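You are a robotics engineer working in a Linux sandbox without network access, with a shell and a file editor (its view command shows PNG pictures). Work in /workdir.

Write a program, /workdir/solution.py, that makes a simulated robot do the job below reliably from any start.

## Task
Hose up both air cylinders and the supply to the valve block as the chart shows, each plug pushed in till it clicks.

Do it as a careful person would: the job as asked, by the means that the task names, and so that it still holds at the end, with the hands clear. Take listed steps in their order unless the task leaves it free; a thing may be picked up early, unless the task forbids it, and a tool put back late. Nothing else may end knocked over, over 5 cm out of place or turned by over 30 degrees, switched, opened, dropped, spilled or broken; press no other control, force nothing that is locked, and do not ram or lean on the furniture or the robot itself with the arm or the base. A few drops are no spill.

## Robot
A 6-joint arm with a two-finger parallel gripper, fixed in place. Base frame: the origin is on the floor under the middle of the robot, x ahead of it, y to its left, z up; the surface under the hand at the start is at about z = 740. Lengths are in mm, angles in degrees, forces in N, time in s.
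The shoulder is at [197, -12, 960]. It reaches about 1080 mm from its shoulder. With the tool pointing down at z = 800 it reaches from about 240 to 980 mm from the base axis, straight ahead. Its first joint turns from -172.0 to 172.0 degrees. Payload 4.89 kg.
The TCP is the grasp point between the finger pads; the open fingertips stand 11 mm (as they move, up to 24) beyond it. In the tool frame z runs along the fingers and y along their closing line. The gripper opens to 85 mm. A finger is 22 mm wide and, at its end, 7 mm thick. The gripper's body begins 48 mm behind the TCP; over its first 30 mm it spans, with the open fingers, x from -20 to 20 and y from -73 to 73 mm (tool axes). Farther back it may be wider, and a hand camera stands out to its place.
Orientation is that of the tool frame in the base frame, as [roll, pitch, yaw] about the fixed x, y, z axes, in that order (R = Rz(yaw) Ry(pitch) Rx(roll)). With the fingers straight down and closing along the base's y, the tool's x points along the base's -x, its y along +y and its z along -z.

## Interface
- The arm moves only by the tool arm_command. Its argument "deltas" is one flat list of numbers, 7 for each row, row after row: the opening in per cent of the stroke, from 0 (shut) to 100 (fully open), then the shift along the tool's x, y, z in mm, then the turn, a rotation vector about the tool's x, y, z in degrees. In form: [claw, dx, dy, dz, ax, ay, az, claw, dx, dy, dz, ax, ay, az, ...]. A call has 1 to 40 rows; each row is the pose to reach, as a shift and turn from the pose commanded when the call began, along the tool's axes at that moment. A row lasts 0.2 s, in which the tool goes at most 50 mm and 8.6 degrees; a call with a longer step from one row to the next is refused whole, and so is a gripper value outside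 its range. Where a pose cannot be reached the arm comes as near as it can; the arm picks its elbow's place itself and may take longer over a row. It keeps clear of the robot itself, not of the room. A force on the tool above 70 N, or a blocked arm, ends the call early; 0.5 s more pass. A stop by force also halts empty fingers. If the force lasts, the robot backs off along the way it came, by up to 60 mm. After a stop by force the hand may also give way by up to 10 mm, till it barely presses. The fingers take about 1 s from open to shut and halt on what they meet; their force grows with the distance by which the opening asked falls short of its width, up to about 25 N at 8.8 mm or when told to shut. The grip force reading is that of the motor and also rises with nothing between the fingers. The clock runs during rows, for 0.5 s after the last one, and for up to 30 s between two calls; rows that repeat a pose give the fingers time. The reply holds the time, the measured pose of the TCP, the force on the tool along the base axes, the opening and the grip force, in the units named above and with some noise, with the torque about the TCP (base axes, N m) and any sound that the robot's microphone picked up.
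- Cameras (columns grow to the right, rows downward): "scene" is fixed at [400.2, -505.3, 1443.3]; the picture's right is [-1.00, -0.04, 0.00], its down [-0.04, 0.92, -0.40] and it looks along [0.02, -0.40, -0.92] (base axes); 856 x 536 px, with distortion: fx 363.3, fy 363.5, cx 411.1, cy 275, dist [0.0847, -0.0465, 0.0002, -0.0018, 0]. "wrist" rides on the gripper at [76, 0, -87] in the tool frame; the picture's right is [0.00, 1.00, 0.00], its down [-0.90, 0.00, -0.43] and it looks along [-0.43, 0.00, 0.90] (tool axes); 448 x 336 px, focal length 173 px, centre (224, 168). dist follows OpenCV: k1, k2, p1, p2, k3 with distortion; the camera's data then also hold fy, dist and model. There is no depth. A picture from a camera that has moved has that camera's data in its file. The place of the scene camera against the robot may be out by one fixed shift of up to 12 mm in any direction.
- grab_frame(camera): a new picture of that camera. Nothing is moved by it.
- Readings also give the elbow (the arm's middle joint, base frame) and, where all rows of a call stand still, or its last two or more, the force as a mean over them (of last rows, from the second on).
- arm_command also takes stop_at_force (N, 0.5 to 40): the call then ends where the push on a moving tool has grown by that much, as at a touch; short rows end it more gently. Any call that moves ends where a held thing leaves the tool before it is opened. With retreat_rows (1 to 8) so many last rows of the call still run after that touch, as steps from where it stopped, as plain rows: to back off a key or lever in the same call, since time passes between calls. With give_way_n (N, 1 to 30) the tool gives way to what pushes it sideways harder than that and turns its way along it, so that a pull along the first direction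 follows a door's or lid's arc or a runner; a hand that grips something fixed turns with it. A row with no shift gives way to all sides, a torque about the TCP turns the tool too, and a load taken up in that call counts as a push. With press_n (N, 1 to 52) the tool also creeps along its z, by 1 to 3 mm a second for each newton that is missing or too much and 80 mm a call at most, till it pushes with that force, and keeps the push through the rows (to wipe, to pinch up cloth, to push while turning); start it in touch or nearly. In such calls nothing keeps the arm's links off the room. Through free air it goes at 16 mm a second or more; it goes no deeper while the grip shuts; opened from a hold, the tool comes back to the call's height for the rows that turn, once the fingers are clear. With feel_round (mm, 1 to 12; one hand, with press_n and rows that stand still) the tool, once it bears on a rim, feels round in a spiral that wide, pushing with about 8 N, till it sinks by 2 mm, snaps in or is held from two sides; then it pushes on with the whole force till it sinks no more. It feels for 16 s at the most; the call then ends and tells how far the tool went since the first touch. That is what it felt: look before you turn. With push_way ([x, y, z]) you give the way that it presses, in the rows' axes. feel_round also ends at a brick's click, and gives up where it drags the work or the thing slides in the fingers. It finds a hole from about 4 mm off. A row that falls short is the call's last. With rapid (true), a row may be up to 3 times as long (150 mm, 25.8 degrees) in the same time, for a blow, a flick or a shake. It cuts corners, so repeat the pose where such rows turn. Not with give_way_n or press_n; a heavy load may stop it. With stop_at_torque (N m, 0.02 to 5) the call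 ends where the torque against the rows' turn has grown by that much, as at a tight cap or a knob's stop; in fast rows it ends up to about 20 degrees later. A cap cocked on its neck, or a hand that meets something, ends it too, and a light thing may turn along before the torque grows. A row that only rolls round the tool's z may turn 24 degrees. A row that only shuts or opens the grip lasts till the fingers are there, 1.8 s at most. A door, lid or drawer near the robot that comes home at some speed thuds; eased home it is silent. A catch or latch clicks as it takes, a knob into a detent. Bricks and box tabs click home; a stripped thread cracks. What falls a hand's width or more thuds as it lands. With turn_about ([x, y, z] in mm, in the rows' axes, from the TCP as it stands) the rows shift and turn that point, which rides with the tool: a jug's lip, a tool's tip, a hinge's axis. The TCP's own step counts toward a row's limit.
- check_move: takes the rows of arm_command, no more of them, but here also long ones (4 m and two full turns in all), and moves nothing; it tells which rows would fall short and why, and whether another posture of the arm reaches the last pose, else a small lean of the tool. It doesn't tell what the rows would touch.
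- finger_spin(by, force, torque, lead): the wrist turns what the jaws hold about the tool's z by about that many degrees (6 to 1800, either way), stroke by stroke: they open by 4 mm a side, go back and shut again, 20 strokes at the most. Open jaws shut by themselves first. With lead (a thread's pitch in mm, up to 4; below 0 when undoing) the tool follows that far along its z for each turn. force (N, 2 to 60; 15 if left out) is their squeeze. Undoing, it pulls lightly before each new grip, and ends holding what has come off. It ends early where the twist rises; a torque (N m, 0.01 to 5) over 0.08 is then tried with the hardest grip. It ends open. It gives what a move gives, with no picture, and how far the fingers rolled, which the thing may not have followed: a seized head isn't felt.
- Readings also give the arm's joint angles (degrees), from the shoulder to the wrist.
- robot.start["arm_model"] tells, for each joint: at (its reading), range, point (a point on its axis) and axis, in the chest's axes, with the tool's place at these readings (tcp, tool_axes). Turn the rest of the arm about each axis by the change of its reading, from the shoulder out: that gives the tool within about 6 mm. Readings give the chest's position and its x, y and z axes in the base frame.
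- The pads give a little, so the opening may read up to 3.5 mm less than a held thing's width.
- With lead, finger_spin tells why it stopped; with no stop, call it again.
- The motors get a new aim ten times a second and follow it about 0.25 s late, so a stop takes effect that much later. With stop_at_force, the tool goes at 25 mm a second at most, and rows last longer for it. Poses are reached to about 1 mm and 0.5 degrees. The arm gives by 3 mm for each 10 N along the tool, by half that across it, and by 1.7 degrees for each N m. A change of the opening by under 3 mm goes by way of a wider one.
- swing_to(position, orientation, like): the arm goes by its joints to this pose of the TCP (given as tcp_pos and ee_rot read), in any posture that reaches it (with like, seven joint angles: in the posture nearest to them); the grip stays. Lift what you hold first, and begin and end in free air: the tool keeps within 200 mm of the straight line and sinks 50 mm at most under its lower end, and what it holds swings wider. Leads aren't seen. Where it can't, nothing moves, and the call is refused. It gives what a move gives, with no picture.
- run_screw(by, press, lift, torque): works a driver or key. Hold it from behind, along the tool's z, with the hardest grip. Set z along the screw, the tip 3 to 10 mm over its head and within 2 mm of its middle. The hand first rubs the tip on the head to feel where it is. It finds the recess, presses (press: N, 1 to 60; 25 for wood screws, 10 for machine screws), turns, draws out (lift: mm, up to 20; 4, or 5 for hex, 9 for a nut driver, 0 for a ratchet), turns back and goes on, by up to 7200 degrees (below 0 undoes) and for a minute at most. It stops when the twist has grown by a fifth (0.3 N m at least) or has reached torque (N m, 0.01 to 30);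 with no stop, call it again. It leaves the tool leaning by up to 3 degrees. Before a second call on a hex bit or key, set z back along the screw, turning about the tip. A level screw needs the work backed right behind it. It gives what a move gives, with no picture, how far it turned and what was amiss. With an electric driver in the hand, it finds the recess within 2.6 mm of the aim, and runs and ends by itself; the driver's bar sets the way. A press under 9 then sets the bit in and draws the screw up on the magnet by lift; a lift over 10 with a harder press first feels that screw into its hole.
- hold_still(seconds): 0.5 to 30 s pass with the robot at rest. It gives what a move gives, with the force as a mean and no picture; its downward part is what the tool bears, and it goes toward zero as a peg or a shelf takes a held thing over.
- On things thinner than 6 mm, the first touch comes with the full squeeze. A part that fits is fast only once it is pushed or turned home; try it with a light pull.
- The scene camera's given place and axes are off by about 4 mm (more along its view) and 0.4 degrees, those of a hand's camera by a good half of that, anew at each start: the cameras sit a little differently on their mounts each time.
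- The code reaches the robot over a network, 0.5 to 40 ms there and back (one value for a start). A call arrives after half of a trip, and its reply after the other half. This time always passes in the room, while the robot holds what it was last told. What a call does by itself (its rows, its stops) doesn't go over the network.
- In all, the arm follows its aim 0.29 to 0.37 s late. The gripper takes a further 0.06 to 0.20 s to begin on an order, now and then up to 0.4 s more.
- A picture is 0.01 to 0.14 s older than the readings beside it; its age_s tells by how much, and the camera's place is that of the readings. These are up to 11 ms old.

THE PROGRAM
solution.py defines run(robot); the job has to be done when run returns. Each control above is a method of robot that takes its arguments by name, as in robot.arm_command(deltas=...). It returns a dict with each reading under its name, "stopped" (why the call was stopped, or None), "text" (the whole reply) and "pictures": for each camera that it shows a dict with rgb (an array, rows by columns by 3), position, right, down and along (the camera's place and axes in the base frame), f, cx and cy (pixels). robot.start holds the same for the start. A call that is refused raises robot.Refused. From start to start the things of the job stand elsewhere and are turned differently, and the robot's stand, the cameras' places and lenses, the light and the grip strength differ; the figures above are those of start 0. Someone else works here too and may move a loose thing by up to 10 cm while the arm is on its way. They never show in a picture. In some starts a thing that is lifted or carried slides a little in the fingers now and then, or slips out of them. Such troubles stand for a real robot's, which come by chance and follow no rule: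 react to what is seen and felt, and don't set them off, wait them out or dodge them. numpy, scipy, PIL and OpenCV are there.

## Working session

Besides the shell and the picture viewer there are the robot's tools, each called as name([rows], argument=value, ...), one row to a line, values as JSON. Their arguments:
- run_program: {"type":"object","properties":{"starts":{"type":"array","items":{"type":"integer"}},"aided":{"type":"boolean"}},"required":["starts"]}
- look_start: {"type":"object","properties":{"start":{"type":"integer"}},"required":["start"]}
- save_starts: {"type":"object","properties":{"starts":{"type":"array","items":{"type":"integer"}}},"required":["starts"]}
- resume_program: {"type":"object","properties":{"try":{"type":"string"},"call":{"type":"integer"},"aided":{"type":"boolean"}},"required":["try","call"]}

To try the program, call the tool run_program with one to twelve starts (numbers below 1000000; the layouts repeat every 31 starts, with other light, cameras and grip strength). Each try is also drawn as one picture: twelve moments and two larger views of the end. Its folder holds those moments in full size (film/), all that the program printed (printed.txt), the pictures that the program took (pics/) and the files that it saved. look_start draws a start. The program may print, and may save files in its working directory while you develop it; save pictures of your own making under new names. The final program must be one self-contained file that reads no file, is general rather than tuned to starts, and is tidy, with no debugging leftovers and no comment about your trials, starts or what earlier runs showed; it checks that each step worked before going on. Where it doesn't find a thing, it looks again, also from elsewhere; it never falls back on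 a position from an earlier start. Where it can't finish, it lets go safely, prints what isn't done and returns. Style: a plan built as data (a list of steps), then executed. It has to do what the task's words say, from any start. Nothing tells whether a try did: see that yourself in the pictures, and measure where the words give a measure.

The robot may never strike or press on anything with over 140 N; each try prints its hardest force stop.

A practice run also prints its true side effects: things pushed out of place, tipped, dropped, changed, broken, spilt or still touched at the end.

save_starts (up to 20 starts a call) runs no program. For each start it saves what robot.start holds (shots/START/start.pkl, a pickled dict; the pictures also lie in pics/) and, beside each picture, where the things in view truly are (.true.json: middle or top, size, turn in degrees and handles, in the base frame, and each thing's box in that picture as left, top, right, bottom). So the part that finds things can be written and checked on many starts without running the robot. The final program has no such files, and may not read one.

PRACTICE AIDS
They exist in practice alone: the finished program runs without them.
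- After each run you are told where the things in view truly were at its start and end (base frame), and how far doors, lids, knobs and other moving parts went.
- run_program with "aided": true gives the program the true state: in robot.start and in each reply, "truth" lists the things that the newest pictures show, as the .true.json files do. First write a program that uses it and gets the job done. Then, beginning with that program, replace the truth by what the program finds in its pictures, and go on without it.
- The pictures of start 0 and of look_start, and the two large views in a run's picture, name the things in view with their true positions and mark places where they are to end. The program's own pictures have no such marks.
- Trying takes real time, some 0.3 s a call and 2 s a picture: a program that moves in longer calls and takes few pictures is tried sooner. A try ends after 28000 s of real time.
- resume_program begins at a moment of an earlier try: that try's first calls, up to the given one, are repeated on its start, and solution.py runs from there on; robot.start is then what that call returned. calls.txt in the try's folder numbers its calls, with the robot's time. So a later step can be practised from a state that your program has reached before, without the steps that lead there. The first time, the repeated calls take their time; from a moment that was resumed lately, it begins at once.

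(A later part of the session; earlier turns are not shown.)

```bash
cd /workdir && cat src/g_task.py
```

```text
# ------------------------------------------------------------------ the job

OVERVIEWS = [Pose(np.array([x, y, 1080.0]), yaw) for x, y, yaw in
             ((450, -400, 90), (600, -450, 90), (300, -500, 90), (450, -300, 120), (200, -450, 50))]
PORT_VIEWS = [Pose(np.array(place, float), yaw, pitch) for place, yaw, pitch in (
    ((-170, 75, 122), 90, 25), ((-60, 60, 107), 35, 10), ((0, 50, 102), 90, 0), ((60, 60, 107), 145, 10),
    ((0, 90, 107), 90, 35), ((190, 75, 122), 90, 25), ((300, 70, 122), 115, 20))]
TABLE_VIEWS = [Pose(np.array([x, y, 195.0]), 90.0) for x, y in (
    (360, 20), (110, 10), (-110, 30), (-340, 10), (-360, 160), (-160, 190), (20, 140), (200, 190), (390, 160))]
PARKED = Pose(np.array([0.0, 190.0, 300.0]), 90.0)
# Aims at a bore, the likeliest first: how far the plug has tipped in the fingers, and a shift up and along.
AIMS = ((0, 0, 0), (3, 0, 0), (0, 1.5, 0), (6, 0, 0), (0, 0, 1.5), (0, 0, -1.5), (0, 3, 0), (9, 0, 0))
PATIENCE = 16           # attempts on one plug after which a step is given up


class Setback(Exception):
    """An attempt went wrong in a way that a new look and a new attempt may mend."""


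class Job:
    def __init__(self, robot):
        self.robot = robot
        self.arm = Arm(robot)
        self.mount = np.zeros(6)
        self.white = None
        self.scene = Scene(fitted={link: [] for link in CHART})
        self.scene_is_fresh = False
        self.latched = set()        # the ports in which a plug clicked or was pressed home again, and held a pull
        self.hold = None
        self.way_back = []          # the poses by which the held thing can be put down safely
        self.failed = []            # where attempts on the present plug have gone wrong
        self.chance = np.random.default_rng(0)

    # ---- looking

    def look(self, pose=None):
        if pose is not None:
            self.arm.move(self.arm.within_reach(pose), rest=2)
        picture = self.robot.grab_frame(camera="wrist")["pictures"]["wrist"]
        return View(picture, self.arm.gap, self.white).locate(self.mount, self.arm.frame)

    def find_ports(self):
        """Find the rail, then measure it and the camera's mount on the ports' bores."""
        for overview in OVERVIEWS:
            self.rise()
            self.arm.frame, self.white = BASE, None
            view = self.look(overview)
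            rough = find_rail(view)
            if rough is None:
                continue
            self.arm.frame, self.white = rough, view.white
            rail, mount, misfits = calibrate([self.look(pose) for pose in PORT_VIEWS], rough)
            if len(misfits) >= 8 and np.median(misfits) < 0.35:
                self.arm.frame, self.mount = rail, mount
                return
        self.rise()
        self.arm.frame = BASE
        raise Setback("the valve block was not found")

    def survey(self):
        """Look over the ports and the table in front of them; after a failure, from other places."""
        self.arm.aim_fingers(85.0)
        poses = TABLE_VIEWS if self.arm.pose.place[1] < 100 else TABLE_VIEWS[::-1]
        scatter = 25.0 * bool(self.failed) * self.chance.uniform((-1, -0.2, -0.5), 1, (len(poses), 3))
        views = [self.look(pose.shifted(by)).witness() for pose, by in zip(poses, scatter)]
        self.scene = Scene.seen_in(views, self.latched)
        self.scene_is_fresh = True

    def look_closely(self, plug, grip):
        """Measure a plug from both sides and from above, on the way to it."""
        self.arm.aim_fingers(grip.gap)
        side = bearing(grip.pose.yaw + 90)
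        over = Pose(plug.middle * (1, 1, 0) + 130 * UP, grip.pose.yaw)
        poses = [over.shifted(way * side) for way in (-75, 75)]
        poses = [pose.shifted(max(0, -10 - pose.place[1]) * OUT) for pose in poses]
        poses.sort(key=lambda pose: np.linalg.norm(pose.place - self.arm.pose.place))
        seen = fit_plug(plug, [self.look(pose).witness() for pose in poses + [grip.entry.drawn_back(65)]])
        if seen.score < 0.7 or not seen.is_like(plug, 14.0):
            raise Setback("the plug is not where it was")
        if abs(seen.rise) < 5 and seen.middle[2] < PLUG_RADIUS + 1.5:
            seen.middle[2], seen.rise = PLUG_RADIUS, 0.0
        return seen

    def check_hold(self):
        """See how far the plug has slid in the fingers, and allow for it."""
        slide, clarity = sleeve_edge(self.look(), self.hold.plug_at(self.arm.pose))
        if clarity < 0.3 or not -9 < slide < 9.5:
            raise Setback("the plug has slid too far in the fingers")
        self.hold = self.hold.slid(slide)

    # ---- handling

    def rise(self):
        """Bring the empty hand up to where it clears the rail and the hoses."""
        pose = self.arm.pose
        if pose.place[2] < 125:
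            self.arm.move(pose.drawn_back((125 - pose.place[2]) / -pose.axes[2, 2]), speed=120)

    def take(self, grip, width):
        """Close the fingers on something of this width. Returns the pose in which they closed."""
        arm = self.arm
        arm.aim_fingers(grip.gap)
        arm.move(grip.entry.drawn_back(18), speed=100)
        arm.settle(grip.entry.drawn_back(17), within=1.0, tries=2)
        poses = [grip.entry, grip.entry.shifted(1.3 * grip.shove), grip.pose] if grip.shove.any() else [grip.pose]
        arm.move(*poses, speed=20, stop_at_force=6)
        if np.linalg.norm(grip.pose.place - arm.pose.place) > 3.5:
            raise Setback("something is in the fingers' way")
        arm.settle(grip.pose, tries=1)
        before = arm.pose
        arm.open_to(0.0)
        if not width - 3.5 < arm.gap < width + 3.0:
            arm.open_to(grip.gap)
            raise Setback("the fingers did not close on the right thing")
        return before

    def carry(self, *poses, speed=130.0, wary=False):
        """Move with something in the fingers; `wary` goes slowly and stops as soon as the hose catches."""
        manner = dict(speed=25.0, stop_at_force=7) if wary else dict(speed=speed, gently=True)
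        went = self.arm.move(*map(self.arm.within_reach, poses), **manner)
        if self.arm.gap < 2.0 or "left the" in (self.arm.reading["stopped"] or ""):
            self.way_back = []
            raise Setback("it slipped out of the fingers")
        if not went or np.linalg.norm(self.arm.force) > 10:
            raise Setback("the hose is caught")

    def let_go(self):
        """Put down whatever the fingers still hold, open them and draw the hand up."""
        arm, way, self.way_back, self.hold = self.arm, self.way_back, [], None
        if way and arm.gap > 2.0:
            arm.move(*map(arm.within_reach, way), speed=25, stop_at_force=6)
        if arm.claw == 0.0:
            arm.open_to(max(arm.gap + 11.5, 20.0))
        self.rise()

    def shift(self, shift):
        """Take a plug that can't be used as it lies into the open."""
        arm = self.arm
        self.failed += [shift.point, shift.goal.place]
        arm.aim_fingers(shift.grip.gap)
        arm.move(arm.within_reach(shift.grip.entry.drawn_back(110)))
        self.take(shift.grip, shift.width)
        lifted = [pose.drawn_back(14).shifted(shift.lift * UP) for pose in (shift.grip.pose, shift.goal)]
        self.way_back = [shift.grip.pose.drawn_back(3)] if shift.lift else []
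        self.carry(*lifted, wary=True)
        self.way_back = []
        arm.move(shift.goal.drawn_back(1), speed=25, stop_at_force=4)
        if shift.run:
            *run, end = shift.run
            arm.open_to(RUNNING_GAP)
            arm.move(*run, speed=25, stop_at_force=12)
            arm.move(Pose(np.r_[arm.pose.place[:2], FINGERTIP + 0.7], arm.pose.yaw), speed=10, stop_at_force=3)
            arm.open_to(0.0)
            self.carry(arm.pose.drawn_back(30), speed=30)
            self.carry(end.drawn_back(30), wary=True)
            arm.move(end.drawn_back(2), speed=25, stop_at_force=4)

    def draw_out_and_lay(self, pick, seat):
        """Lift a hose by its plug till it hangs free of the others, lay it down on top of them, and
        turn the plug to its port so low and so slowly that the tail stays where it was laid."""
        start, lay = self.arm.pose, pick.lay
        hanging, *descent = lay.poses(self.hold.pitch)
        lifted = start.drawn_back(50)
        top = Pose(np.array([start.place[0], np.clip(start.place[1], 120, 180), lay.hanging_height - 80]),
                   start.yaw, start.pitch)
        free = top.shifted(np.clip((hanging.place - top.place) @ ALONG, -120, 120) * ALONG + 80 * UP)
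        pinned = self.scene.inside_bows(pick.hose.path).max() > -10 or pick.hose.path[:, 1].min() < 5
        self.way_back = [lifted, start.drawn_back(3)]
        self.carry(*(lifted.toward(top, share) for share in (0, 0.33, 0.67, 1.0)), free, wary=pinned)
        self.way_back = [descent[-1], self.hold.pose_for(lay.spot(-60, PLUG_RADIUS + 4), hanging.yaw)]
        self.carry(self.arm.pose.toward(hanging, 0.5), hanging)
        self.carry(*descent)
        front = seat.shifted(50 * OUT + (LOW_HEIGHT - seat.place[2]) * UP)
        self.carry(front, speed=16)
        self.way_back = [seat.shifted(34 * OUT), front, *self.way_back]

    def bring_round(self, anchor, seat):
        """Carry the free plug of a half-fitted hose round to its port, so that the hose bows outward."""
        start = self.arm.pose
        inward = unit((anchor.point(100.0) - start.place) * (1, 1, 0))
        lifted = start.shifted(25 * inward + (CARRY_HEIGHT - start.place[2]) * UP)
        ahead = seat.shifted(85 * OUT + (CARRY_HEIGHT - seat.place[2]) * UP)
        midway = lifted.toward(ahead, 0.5)
        midway.place[1] = max(midway.place[1], 140.0)
        self.way_back = [start.drawn_back(40), start.drawn_back(3)]
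        self.carry(start.drawn_back(20), lifted, midway, ahead, wary=True)
        self.way_back = [seat.shifted(34 * OUT), ahead, midway, lifted, *self.way_back[1:]]

    def push_home(self, port, roll):
        """Find the bore with the held plug and push it in till it latches."""
        arm, middle = self.arm, PORTS[port] + SEATED * OUT
        self.carry(self.hold.pose_for(middle + 34 * OUT + 3 * UP, 90.0, roll), speed=80)
        for tip, up, along in AIMS:
            seat = self.hold.tipped(tip).pose_for(middle + up * UP + along * ALONG, 90.0, roll)
            ready = seat.shifted(20 * OUT)
            arm.move(ready, speed=30)
            arm.settle(ready, within=0.7)
            arm.nudge(-13 * OUT, speed=10, rest=2)
            if arm.force @ OUT < 9 and self.press(port, seat):
                self.way_back = []
                return
            arm.nudge((1 + max(0, arm.force @ OUT) / 2.5) * OUT, rest=1)
            self.carry(ready, speed=40)
            self.check_hold()
        raise Setback("the plug did not go in")

    def press(self, port, seat):
        """Push a plug that stands in its bore on to the click, pull it lightly and push it home. True if it holds."""
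        arm = self.arm
        self.latched.discard(port)
        for _ in range(6):
            to_go = (arm.pose.place - seat.place) @ OUT
            if arm.clicked or arm.force @ OUT > (24 if to_go < 6 else 13) or to_go < -3.5:
                break
            arm.nudge(-4 * OUT, speed=10, rest=2)
        deepest, clicked = arm.pose.place, arm.clicked
        if not clicked and (deepest - seat.place) @ OUT > 0:
            return False
        for _ in range(8):
            arm.nudge(np.clip((arm.force @ OUT + 7) / 3.5, 1, 5) * OUT, rest=2)
            if (arm.pose.place - deepest) @ OUT > 6:
                break
            if arm.force @ OUT < -5.5:
                if self.bottom_out() and clicked:
                    self.latched.add(port)
                return True
        return False

    def bottom_out(self):
        """Push the plug on, harder than the port's grip resists, and ease off. True if it met the port's bottom."""
        arm = self.arm
        for _ in range(6):
            arm.nudge(-np.clip((19 - arm.force @ OUT) / 3.5, 1.5, 5) * OUT, speed=10, rest=2)
            push = arm.force @ OUT
            if push > 16:
                break
        arm.nudge((push - 4) / 3.5 * OUT, rest=1)
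        return push > 16

    def press_again(self, plug):
        """Seat a plug that stands in its port, with a fresh and square grip."""
        hold = Hold(plug.colour, np.array([-SLEEVE_GRIP, 0.0, 16.5]), 0.0)
        seat = seated_pose(self.arm, hold, plug.port)
        if seat is None:
            raise Setback("the plug is out of reach")
        grip = Grip(hold.pose_for(plug.middle, 90.0, seat.roll), 26.0, 0.0, np.zeros(3))
        self.arm.aim_fingers(grip.gap)
        self.arm.move(self.arm.within_reach(grip.pose.drawn_back(80)))
        self.take(grip, 2 * PLUG_RADIUS)
        if not self.press(plug.port, seat):
            raise Setback("the plug did not latch")
        self.latched.add(plug.port)

    def plug_in(self, link):
        """Seat one more end of a link's hose, or bring it nearer to that."""
        arm, scene, fitted = self.arm, self.scene, self.scene.fitted[link]
        for plug in fitted:
            if plug in scene.unlatched:
                return self.press_again(plug)
        pick = (pick_second_end if fitted else pick_first_end)(arm, scene, link, self.failed)
        if pick is None:
            self.failed.append(PORTS[link.ports[0]])
            raise Setback("no plug of that hose is clearly in sight")
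        stubborn = failures_at(pick.plug.middle, self.failed) % 3 == 2
        self.failed.append(pick.plug.middle)
        shift = plan_shift(arm, scene, pick, self.failed) if stubborn or not pick.grip else None
        if pick.grip and not shift:
            seen = self.look_closely(pick.plug, pick.grip)
            pick.grip = grip_for_port(arm, seen, pick.port, scene.around(pick.hose, pick.plug))
            shift = None if pick.grip else plan_shift(arm, scene, pick, self.failed)
        if shift:
            return self.shift(shift)
        if not pick.grip:
            raise Setback("there is no place to take hold of the hose")
        roll = seated_pose(arm, Hold.of(seen, pick.grip.pose.shifted(-pick.grip.shove)), pick.port).roll
        self.hold = Hold.of(seen, self.take(pick.grip, 2 * PLUG_RADIUS).shifted(-pick.grip.shove))
        seat = self.hold.pose_for(PORTS[pick.port] + SEATED * OUT, 90.0, roll)
        if fitted:
            self.bring_round(fitted[0], seat)
        else:
            self.draw_out_and_lay(pick, seat)
        self.check_hold()
        self.push_home(pick.port, roll)

    # ---- the steps

    def fit(self, colour):
        """Work on the hoses of a colour till a new look shows all their plugs seated."""
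        most, attempts, trouble = -1, 0, "its plug is not seated"
        while True:
            if not self.scene_is_fresh:
                self.survey()
            link = next_link(self.arm, self.scene, colour)
            if link is None:
                return
            seated = sum(map(self.scene.seated_ends, CHART))
            if seated > most:
                most, attempts, self.failed = seated, 0, []
            if attempts == PATIENCE:
                raise Setback(f"{link}: {trouble}")
            attempts, self.scene_is_fresh = attempts + 1, False
            try:
                self.plug_in(link)
            except Setback as setback:
                trouble = setback
                print(f"Setback with {link}: {trouble}.")
            finally:
                self.let_go()

    def park(self):
        self.arm.aim_fingers(85.0)
        self.arm.move(PARKED)


@dataclass(frozen=True)
class Step:
    what: str
    action: object
    arguments: tuple = ()
    vital: bool = False


# The hoses go from the innermost bows outward, so that none bars the way to a port.
PLAN = [
    Step("find the ports", Job.find_ports, vital=True),
    *(Step(f"fit the {colour} hoses", Job.fit, (colour,)) for colour in COLOURS),
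    *(Step(f"make good the {colour} hoses", Job.fit, (colour,)) for colour in COLOURS),
    Step("take the hand away", Job.park),
]


def run(robot):
    job = Job(robot)
    for step in PLAN:
        try:
            step.action(job, *step.arguments)
        except (Setback, robot.Refused) as trouble:
            print(f"Could not {step.what} ({trouble}).")
            if step.vital:
                break
    undone = [str(link) for link in CHART if not job.scene.is_done(link)]
    print("Not done: " + "; ".join(undone) if undone else "All five hoses are plugged in at both ends.")
```

```bash
cd /workdir && cat src/a_geom.py src/d_arm.py src/e_grip.py
```

```text
"""Hose up two air cylinders and the supply to a valve block, guided by the wrist camera.

Lengths are in mm, angles in degrees, forces in N. Once the rail with the valve block is found,
everything is told in the rail's frame: the origin is on the table under the mouth of the block's
middle port, x runs along the rail toward the supply, y out of the ports and z up.
"""
import itertools
from dataclasses import dataclass, field

import cv2
import numpy as np
from scipy import ndimage
from scipy.optimize import least_squares
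from scipy.spatial import cKDTree
from scipy.spatial.transform import Rotation

PORT_HEIGHT = 47.0
PORTS = {name: np.array([x, 0.0, PORT_HEIGHT]) for name, x in {
    "supply P": 360, "cylinder B1": 238, "cylinder A1": 142,
    "valve A1": 68, "valve B1": 34, "valve P": 0, "valve B2": -34, "valve A2": -68,
    "cylinder A2": -142, "cylinder B2": -238}.items()}
BORE_RADIUS = 4.7
VALVE_BLOCK = ((-91, -68, 0), (91, -7, 77))
FIXTURES = np.array([                                       # boxes, by two opposite corners
    VALVE_BLOCK,
    ((-90, -72, 77), (90, -40, 92)),                        # its coils
    ((-323, -72, 0), (409, 0, 6)),                          # base plate
    ((127, -60, 0), (253, -7, 71)), ((-253, -60, 0), (-127, -7, 71)),    # cylinders
    ((253, -45, 27), (300, -22, 52)), ((-300, -45, 27), (-253, -22, 52)),  # their rods
    ((338, -57, 0), (382, -7, 77)), ((346, -52, 77), (374, -24, 92)),     # supply
], float)
TABLE_EDGE = 305.0      # in front of the ports
TABLE_Z = 740.0         # nominal, in the base frame; the true height comes from the rail's fit

HOSE_LENGTH = {"blue": 270.0, "yellow": 410.0, "red": 580.0}    # between the plugs
COLOURS = tuple(HOSE_LENGTH)
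HOSE_RADIUS = 3.25
PLUG_RADIUS = 7.5
PLUG_HALF = 25.0        # from a plug's middle to its tip, and to where the hose begins
SEATED = 11.0           # how far a latched plug's middle stands out of the port


@dataclass(frozen=True)
class Link:
    colour: str
    ports: tuple

    def other(self, port):
        return self.ports[port == self.ports[0]]

    def __str__(self):
        return f"the {self.colour} hose from {self.ports[0]} to {self.ports[1]}"


CHART = (
    Link("blue", ("valve A1", "cylinder A1")), Link("blue", ("valve A2", "cylinder A2")),
    Link("yellow", ("valve B1", "cylinder B1")), Link("yellow", ("valve B2", "cylinder B2")),
    Link("red", ("valve P", "supply P")),
)

ALONG, OUT, UP = np.eye(3)
FAR = 1e4


# ------------------------------------------------------------------ geometry

def unit(v):
    v = np.asarray(v, float)
    return v / np.maximum(np.linalg.norm(v, axis=-1, keepdims=True), 1e-9)


def turn(axis, degrees):
    return Rotation.from_rotvec(unit(axis) * degrees, degrees=True).as_matrix()


def wrap(degrees):
    return (degrees + 180.0) % 360.0 - 180.0


def heading(v):
    return float(np.degrees(np.arctan2(v[1], v[0])))


def bearing(yaw, rise=0.0):
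    """The unit vector with this heading and this angle over the level."""
    yaw, rise = np.broadcast_arrays(np.radians(yaw), np.radians(rise))
    return np.stack([np.cos(yaw) * np.cos(rise), np.sin(yaw) * np.cos(rise), np.sin(rise)], -1)


def sample(image, pixels):
    """Bilinear lookup of an image at an array of (column, row) places."""
    flat = np.ascontiguousarray(pixels, np.float32).reshape(-1, 2)
    count = len(flat)
    flat = np.concatenate([flat, np.zeros((1024 - count % 1024, 2), np.float32)]).reshape(-1, 1024, 2)
    values = cv2.remap(image, flat, None, cv2.INTER_LINEAR, borderMode=cv2.BORDER_CONSTANT)
    return values.reshape((-1,) + image.shape[2:])[:count].reshape(pixels.shape[:-1] + image.shape[2:])


@dataclass
class Frame:
    """An upright frame, told in the base frame."""
    origin: np.ndarray
    yaw: float

    @property
    def axes(self):
        return turn(UP, self.yaw)

    def local(self, points):
        return (np.asarray(points, float) - self.origin) @ self.axes


BASE = Frame(np.zeros(3), 0.0)


# ------------------------------------------------------------------ pictures

def gripper_mask(shape, gap):
    """The part of a wrist picture that the gripper may cover at this opening."""
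    share = gap / 85.0
    inner, top = 2 + 52 * share, 176 + 12 * share ** 2
    half = [(inner, top), (inner + 28, top), (inner + 58, top + 56), (224, 290 - 10 * share),
            (224, 336), (0, 336), (0, 280), (inner + 12 * share, 280), (inner, top + 34)]
    mask = np.zeros(shape, np.uint8)
    for side in (-1, 1):
        cv2.fillPoly(mask, [np.int32([(224 + side * x, y) for x, y in half])], 1)
    return mask > 0


class View:
    """A wrist picture with the camera's pose and how much each pixel shows of each hose colour."""

    def __init__(self, picture, gap, white=None):
        self.given_place = np.array(picture["position"], float)
        self.given_axes = np.column_stack([picture["right"], picture["down"], picture["along"]])
        self.focal = float(picture["f"])
        self.centre = np.array([picture["cx"], picture["cy"]]) - 0.5
        self.locate(np.zeros(6), BASE)
        rgb = np.asarray(picture["rgb"], np.float32)
        self.clear = np.float32(~gripper_mask(rgb.shape[:2], gap))
        backdrop = rgb[self.clear > 0]
        self.white = np.median(backdrop, 0) if white is None else white
        rgb = np.float32(rgb / self.white * (self.white[1] / np.median(backdrop[:, 1])))
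        r, g, b = cv2.split(rgb)
        light = rgb.max(2) + 0.15
        self.tint = {
            "red": np.clip((r - np.maximum(g, b) - 1.5 * np.maximum(g - b, 0)) / light / 0.48, 0, 1),
            "yellow": np.clip((np.minimum(r, g) - b - 0.7 * np.maximum(r - g, 0)) / light / 0.36, 0, 1),
            "blue": np.clip(((b - r) / light - 0.08) / 0.42, 0, 1),
        }
        self.brass = np.clip((r - b) / light / 0.3, 0, 1)
        self.bright = r

    def locate(self, mount, frame):
        """Tell the camera's pose in `frame`; `mount` is its true shift and turn from the given pose."""
        self.place = frame.local(self.given_place + self.given_axes @ mount[:3])
        self.axes = frame.axes.T @ self.given_axes @ Rotation.from_rotvec(mount[3:], degrees=True).as_matrix()
        return self

    def project(self, points):
        v = (np.asarray(points) - self.place) @ self.axes
        return self.centre + self.focal * v[..., :2] / np.maximum(v[..., 2:], 1e-3)

    def sees(self, points):
        return sample(self.clear, self.project(points)) > 0.99

    def depth_to(self, boxes, margin):
        """For each pixel, the distance at which its ray meets one of the boxes, grown by `margin`."""
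        rows, columns = np.indices(self.clear.shape)
        flat = (np.dstack([columns, rows]) - self.centre) / self.focal
        rays = unit(np.dstack([flat, np.ones_like(rows)]) @ self.axes.T)
        slowness = np.ascontiguousarray(1 / (rays.transpose(2, 0, 1) + 1e-9), np.float32)
        depth = np.full(rows.shape, FAR, np.float32)
        for box in np.asarray(boxes, float):
            a, b = (np.float32(side - self.place)[:, None, None] * slowness for side in box + [[-margin], [margin]])
            enter, leave = np.minimum(a, b).max(0), np.maximum(a, b).min(0)
            np.minimum(depth, enter, out=depth, where=(enter < leave) & (enter > 0))
        return depth

    def witness(self):
        """For each colour, how far each pixel can tell whether that colour is behind it: not where
        the gripper or another hose covers it, nor where the rail has a like colour."""
        nuts = [(port - (10, 7, 10), port + (10, 0, 10)) for port in PORTS.values()]
        alike = {"blue": self.depth_to([VALVE_BLOCK], 3.0) < FAR, "yellow": self.depth_to(nuts, 2.0) < FAR, "red": 0}
        anything = sum(self.tint.values())
        self.rail_depth = self.depth_to(FIXTURES, -1.0)
        self.trust = {colour: np.float32(self.clear * (1 - alike[colour]) * np.clip(1 - 2.5 * (anything - tint), 0, 1))
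                      for colour, tint in self.tint.items()}
        return self


# ------------------------------------------------------------------ the arm

@dataclass
class Pose:
    """The TCP's place, with the fingers down and the camera's side toward `yaw` (not wrapped), then
    rolled about the tool's x and pitched about its y. A positive pitch lowers the camera."""
    place: np.ndarray
    yaw: float
    pitch: float = 0.0
    roll: float = 0.0

    @property
    def axes(self):
        return Rotation.from_euler("ZXY", (self.yaw, self.roll, self.pitch), degrees=True).as_matrix() * (1, -1, -1)

    @property
    def angles(self):
        return np.array([self.yaw, self.pitch, self.roll])

    def local(self, points):
        return (np.asarray(points) - self.place) @ self.axes

    def shifted(self, by):
        return Pose(self.place + by, *self.angles)

    def drawn_back(self, by):
        return self.shifted(-by * self.axes[:, 2])

    def toward(self, other, share):
        return Pose(self.place + share * (other.place - self.place),
                    *(self.angles + share * (other.angles - self.angles)))


class Arm:
    """Moves the tool through poses given in `frame` and keeps the newest readings."""
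    WRIST, FOREARM_END, SIDESTEP, STRETCH = 242.0, 99.7, 133.3, 800.0

    def __init__(self, robot):
        self.robot = robot
        self.reading = robot.start
        self.frame = BASE
        self.claw = 100.0

    @property
    def hub(self):
        start = self.robot.start
        return self.frame.local(np.add(start["arm_model"]["point"][0], start["chest position"]))

    @property
    def pose(self):
        turned = Rotation.from_euler("xyz", self.reading["ee_rot"], degrees=True)
        yaw, roll, pitch = (turned * Rotation.from_euler("x", 180, degrees=True)).as_euler("ZXY", degrees=True)
        joints = self.reading["joint angles"]
        rough = 180.0 + joints[0] - joints[-1]
        return Pose(self.frame.local(self.reading["tcp_pos"]), rough + wrap(yaw - rough) - self.frame.yaw, pitch, roll)

    @property
    def gap(self):
        return self.reading["finger_gap"]

    @property
    def force(self):
        return np.array(self.reading.get("mean force", self.reading["force"]), float) @ self.frame.axes

    @property
    def clicked(self):
        heard = [line for line in self.reading["text"].splitlines() if line.startswith("heard")]
        return any("snap" in line or "click" in line for line in heard)

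    def swing(self, wrist):
        """The first joint's angle for a wrist at this offset from the hub, and how many degrees further
        it may turn before the elbow meets the robot's own mast."""
        x, y, z = np.moveaxis(wrist, -1, 0)
        radius = np.maximum(np.hypot(x, y), self.SIDESTEP)
        swing = np.degrees(np.arctan2(y, x) - np.arcsin(self.SIDESTEP / radius))
        return swing, swing + self.frame.yaw + 77 + 0.045 * radius - np.interp(z, (100, 430, 700), (0, 5, 19))

    def overreach(self, places):
        """Roughly how far each place on the table lies outside of what the upright tool reaches with ease."""
        wrists = places + self.WRIST * UP - self.hub
        too_far = np.maximum(0, np.linalg.norm(wrists[..., :2], axis=-1) - 870)
        return too_far + 8 * np.maximum(0, 4 - self.swing(wrists)[1])

    def reaches(self, pose):
        """Whether the arm gets to a pose with its elbow bent and its joints inside their ranges."""
        axes = pose.axes
        wrist = pose.place - self.WRIST * axes[:, 2] - self.hub
        swing, spare = self.swing(wrist)
        if spare < 0 or np.hypot(*wrist[:2]) < 280:
            return False
        across = bearing(swing + 90)
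        link = unit(np.cross(across, axes[:, 2]))
        forearm_end = wrist + self.FOREARM_END * link - self.SIDESTEP * across
        spin = np.degrees(np.arctan2(link @ axes[:, 1], link @ axes[:, 0]))
        rough = 180.0 + swing - pose.yaw
        return np.linalg.norm(forearm_end) < self.STRETCH and abs(rough + wrap(-spin - rough)) < 168

    def within_reach(self, pose):
        """This pose, moved away from the mast, or leaned outward and drawn in, as far as the arm needs."""
        spare = self.swing(pose.place - self.WRIST * pose.axes[:, 2] - self.hub)[1]
        outward = unit((pose.place - self.hub) * (1, 1, 0))
        if spare < 0:
            outward = bearing(heading(outward) - 130)
        pitch, roll = -outward @ bearing(pose.yaw), outward @ bearing(pose.yaw + 90)
        for k in range(120):
            lean = min(2 * k, 30) * (spare >= 0)
            leaned = Pose(pose.place - outward * 3 * k, pose.yaw, pose.pitch + lean * pitch, pose.roll + lean * roll)
            if self.reaches(leaned):
                return leaned
        return pose

    def send(self, rows, **options):
        self.reading = self.robot.arm_command(deltas=[float(v) for row in rows for v in row], **options)
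        return not self.reading["stopped"]

    def move(self, *goals, speed=220.0, spin=40.0, rest=0, gently=False, **options):
        """Go through the poses at this many mm and degrees a second, passing over any that the arm falls short of.
        `gently` eases each start and stop, so that a hanging hose doesn't swing. False if stopped on the way."""
        steps, left = [self.pose], [goals[1:]]
        for k, goal in enumerate(goals):
            last, turns = steps[-1], goal.angles - steps[-1].angles
            time = max(np.linalg.norm(goal.place - last.place) / speed,
                       min(np.abs(turns).sum(), 1.3 * np.linalg.norm(turns)) / spin)
            count = max(1, int(np.ceil(time / 0.2)))
            steps += [last.toward(goal, i / count) for i in range(1, count + 1)]
            left += [goals[k + 1:]] * count
        count, batch_size = len(steps) - 1, 40
        marks = np.r_[np.arange(1, count + 1), np.full(rest, count)]
        if gently:
            calls = int(np.ceil(count / 25))
            batch_size = max(14, int(np.ceil(1.6 * count / calls)))
            eased = 0.5 - 0.5 * np.cos(np.pi * np.arange(1, batch_size + 1) / batch_size)
            marks = (np.arange(calls)[:, None] + eased).ravel() * count / calls
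        poses = [steps[int(mark)].toward(steps[min(int(mark) + 1, count)], mark % 1) for mark in marks]
        start = steps[0]
        for first in range(0, len(poses), batch_size):
            batch = poses[first:first + batch_size]
            turns = Rotation.from_matrix([start.axes.T @ step.axes for step in batch]).as_rotvec(degrees=True)
            if not self.send([[self.claw, *start.local(step.place), *by] for step, by in zip(batch, turns)], **options):
                return False
            if "out of reach" in self.reading["text"]:
                later = left[np.linalg.norm([step.place - self.pose.place for step in steps], axis=1).argmin()]
                return not later or self.move(*later, speed=speed, spin=spin, rest=rest, gently=gently, **options)
            start = batch[-1]
        return True

    def settle(self, goal, within=0.8, tries=4):
        """Take out what is left of the error after a move through free air."""
        for _ in range(tries):
            now = self.pose
            if np.linalg.norm(now.place - goal.place) < within and np.abs(now.angles - goal.angles).max() < 0.7:
                return
            self.move(now.toward(goal, 0.8), speed=30.0)

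    def nudge(self, by, speed=25.0, rest=0, **options):
        """Shift the commanded pose, whatever the tool bears. False if stopped."""
        shift = np.asarray(by, float) @ self.pose.axes
        count = int(np.clip(np.ceil(np.linalg.norm(shift) / speed / 0.2), 1, 40 - rest))
        shares = [k / count for k in range(1, count + 1)] + [1.0] * rest
        return self.send([[self.claw, *(share * shift), 0, 0, 0] for share in shares], **options)

    def aim_fingers(self, gap):
        """Set the opening for the moves that follow."""
        self.claw = float(np.clip(gap / 85.0 * 100.0, 0.0, 100.0))

    def open_to(self, gap):
        self.aim_fingers(gap)
        self.nudge(np.zeros(3))


# ------------------------------------------------------------------ where to take hold

FINGERTIP = 24.0        # beyond the TCP, at the small openings used here
SLEEVE_GRIP = 12.0      # how far behind a plug's middle the pads' middle goes
RUNNING_GAP = 30.0      # lets a bent hose slide between the fingers
CARRY_HEIGHT = 110.0    # of the TCP, over the seated plugs
LOW_HEIGHT = 90.0       # the same, just clearing them
RAIL_SKIN = np.concatenate([
    np.stack(np.meshgrid(*(np.linspace(a, b, int((b - a) / 7) + 2) for a, b in zip(low, high))), -1).reshape(-1, 3)
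    for low, high in [*FIXTURES, *((port - (9, 7, 10), port + (9, 0, 10)) for port in PORTS.values())]])


def room_for_hand(pose, gap, points):
    """The least distance from the gripper and its camera to any of the points."""
    x, y, z = pose.local(points).T
    up, half = FINGERTIP - z, gap / 2
    width = np.interp(up, (20, 21, 38, 45, 60, 80, 105),
                      (half + 7.5, half + 12, half + 12, half + 30, half + 38, 66, 66))
    depth = np.interp(up, (38, 45, 100, 105), (11, 20, 20, 45))
    gripper = np.max([np.abs(x) - depth, np.abs(y) - width, -up], 0)
    camera = np.max([np.abs(x - 66) - 30, np.abs(y) - 45, z + 70], 0)
    return np.minimum(gripper, camera).min(initial=FAR)


def room_for_fingers(pose, gap, things):
    """The least distance from the fingers, and the space between them, to balls given as (x, y, z, radius)."""
    x, y, z = pose.local(things[:, :3]).T
    return (np.max([np.abs(x) - 11, np.abs(y) - gap / 2 - 7.5, z - FINGERTIP], 0) - things[:, 3]).min(initial=FAR)


@dataclass
class Grip:
    """With a `shove`, the fingers first come down that far to the side of `pose`, stay above the
    neighbouring hose there and push the plug away from it."""
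    pose: Pose
    gap: float
    cost: float
    shove: np.ndarray

    @property
    def entry(self):
        return self.pose.shifted(-self.shove).drawn_back(9.5 * self.shove.any())


def grips_at(arm, point, yaws, radius, things, pitches, rolls):
    """The ways to pinch a lying cylinder at this point of its axis, the best first."""
    things = things[np.linalg.norm(things[:, :2] - point[:2], axis=1) < 110]
    rigid = np.concatenate([RAIL_SKIN[np.linalg.norm(RAIL_SKIN - point, axis=1) < 190],
                            things[(things[:, 3] > HOSE_RADIUS) & (things[:, 2] > 40), :3] + PLUG_RADIUS * UP])
    grips = []
    for yaw, pitch, roll in itertools.product(yaws, pitches, rolls):
        axes = Pose(point, yaw, pitch, roll).axes
        sag = 11 * abs(axes[2, 0]) + (radius + 7.5) * abs(axes[2, 1])
        depths = {min(19.0 - 1.5 * radius, (point[2] - floor - sag) / -axes[2, 2])
                  for floor in (0.7, 2 * HOSE_RADIUS + 1)}
        shoves = (0, -8, 8, -14, 14, -21, 21) if radius == PLUG_RADIUS and not roll else (0,)
        for depth in depths:
            pose = Pose(point - (FINGERTIP - depth) * axes[:, 2], yaw, pitch, roll)
            if (depth + 9 * abs(axes[2, 0]) < 0.16 * radius + 0.7
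                    or not arm.reaches(pose) or not arm.reaches(pose.drawn_back(70))):
                continue
            for play, shove in itertools.product((12.0, 6.0, 4.0, 2.5), shoves):
                grip = Grip(pose.shifted(shove * axes[:, 1]), 2 * (radius + play), 0.0, shove * axes[:, 1])
                fingers, entry = (room_for_fingers(at, grip.gap, things) for at in (grip.pose, grip.entry))
                if min(fingers, entry) > 0:
                    hand = min(room_for_hand(at, grip.gap, rigid) for at in (grip.pose, grip.entry))
                    grip.cost = (2 * abs(pitch) + 6 * abs(roll) + 3 * max(0, 6 - play) + 1.5 * abs(shove)
                                 + 8 * max(0, 4 - depth) + 3 * max(0, 7 - hand)
                                 + 8 * max(0, 4 + 0.2 * abs(shove) - fingers, 3 - entry))
                    if hand > 2.0:
                        grips.append(grip)
    return sorted(grips, key=lambda grip: grip.cost)


@dataclass
class Hold:
    """A plug in the fingers: its middle in the tool's frame, and the pitch that levels it."""
    colour: str
    middle: np.ndarray
    pitch: float

    @classmethod
    def of(cls, plug, pose):
        back = plug.back @ pose.axes
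        return cls(plug.colour, pose.local(plug.middle) * (1, 0, 1), -np.degrees(np.arctan2(back[2], back[0])))

    @property
    def back(self):
        return bearing(0.0, -self.pitch)

    def slid(self, way_back):
        return Hold(self.colour, self.middle + way_back * self.back, self.pitch)

    def tipped(self, degrees):
        """This hold after the hose's weight has turned the plug's tip up between the pads."""
        return Hold(self.colour, self.slid(SLEEVE_GRIP).middle, self.pitch - degrees).slid(-SLEEVE_GRIP)

    def pose_for(self, middle, yaw, roll=0.0):
        axes = Pose(middle, yaw, self.pitch, roll).axes
        return Pose(middle - axes @ self.middle, yaw, self.pitch, roll)

    def plug_at(self, pose):
        back = pose.axes @ self.back
        return Plug(self.colour, pose.place + pose.axes @ self.middle, heading(back), np.degrees(np.arcsin(back[2])))


def seated_pose(arm, hold, port):
    """The pose that seats the held plug in a port, rolled about the plug no more than the reach asks; or None."""
    for roll in (0, -10, -20, -28, -35, -42, -48):
        pose = hold.pose_for(PORTS[port] + SEATED * OUT, 90.0, roll)
        if arm.reaches(pose.shifted(-10 * OUT)) and arm.reaches(pose.shifted(60 * OUT + 40 * UP)):
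            return pose if room_for_hand(pose, 26.0, RAIL_SKIN) > 2.0 else None
    return None


def tool_yaw(yaw):
    """The turn of this heading that lies nearest to the ports' own."""
    return 90.0 + wrap(yaw - 90.0)


def grip_for_port(arm, plug, port, things):
    """The best grip on a plug with which the arm can also seat it in the port, or None."""
    if plug.score and abs(plug.rise) < 25:
        for grip in grips_at(arm, plug.point(SLEEVE_GRIP), [tool_yaw(plug.yaw)], PLUG_RADIUS, things,
                             (0, 10, 20, 28), (0, -6, 6, -12, 12)):
            if seated_pose(arm, Hold.of(plug, grip.pose.shifted(-grip.shove)), port):
                return grip
    return None


def balls(paths=(), plugs=()):
    """Hoses and plugs as rows of (x, y, z, radius)."""
    return np.concatenate([np.zeros((0, 4))] + [np.c_[path, np.full(len(path), HOSE_RADIUS)] for path in paths] + [
        np.c_[plug.point([-21.0, -14, -3, 4, 11, 18]), (4, 4, 8, 7.5, 7.5, 7)] for plug in plugs])
```

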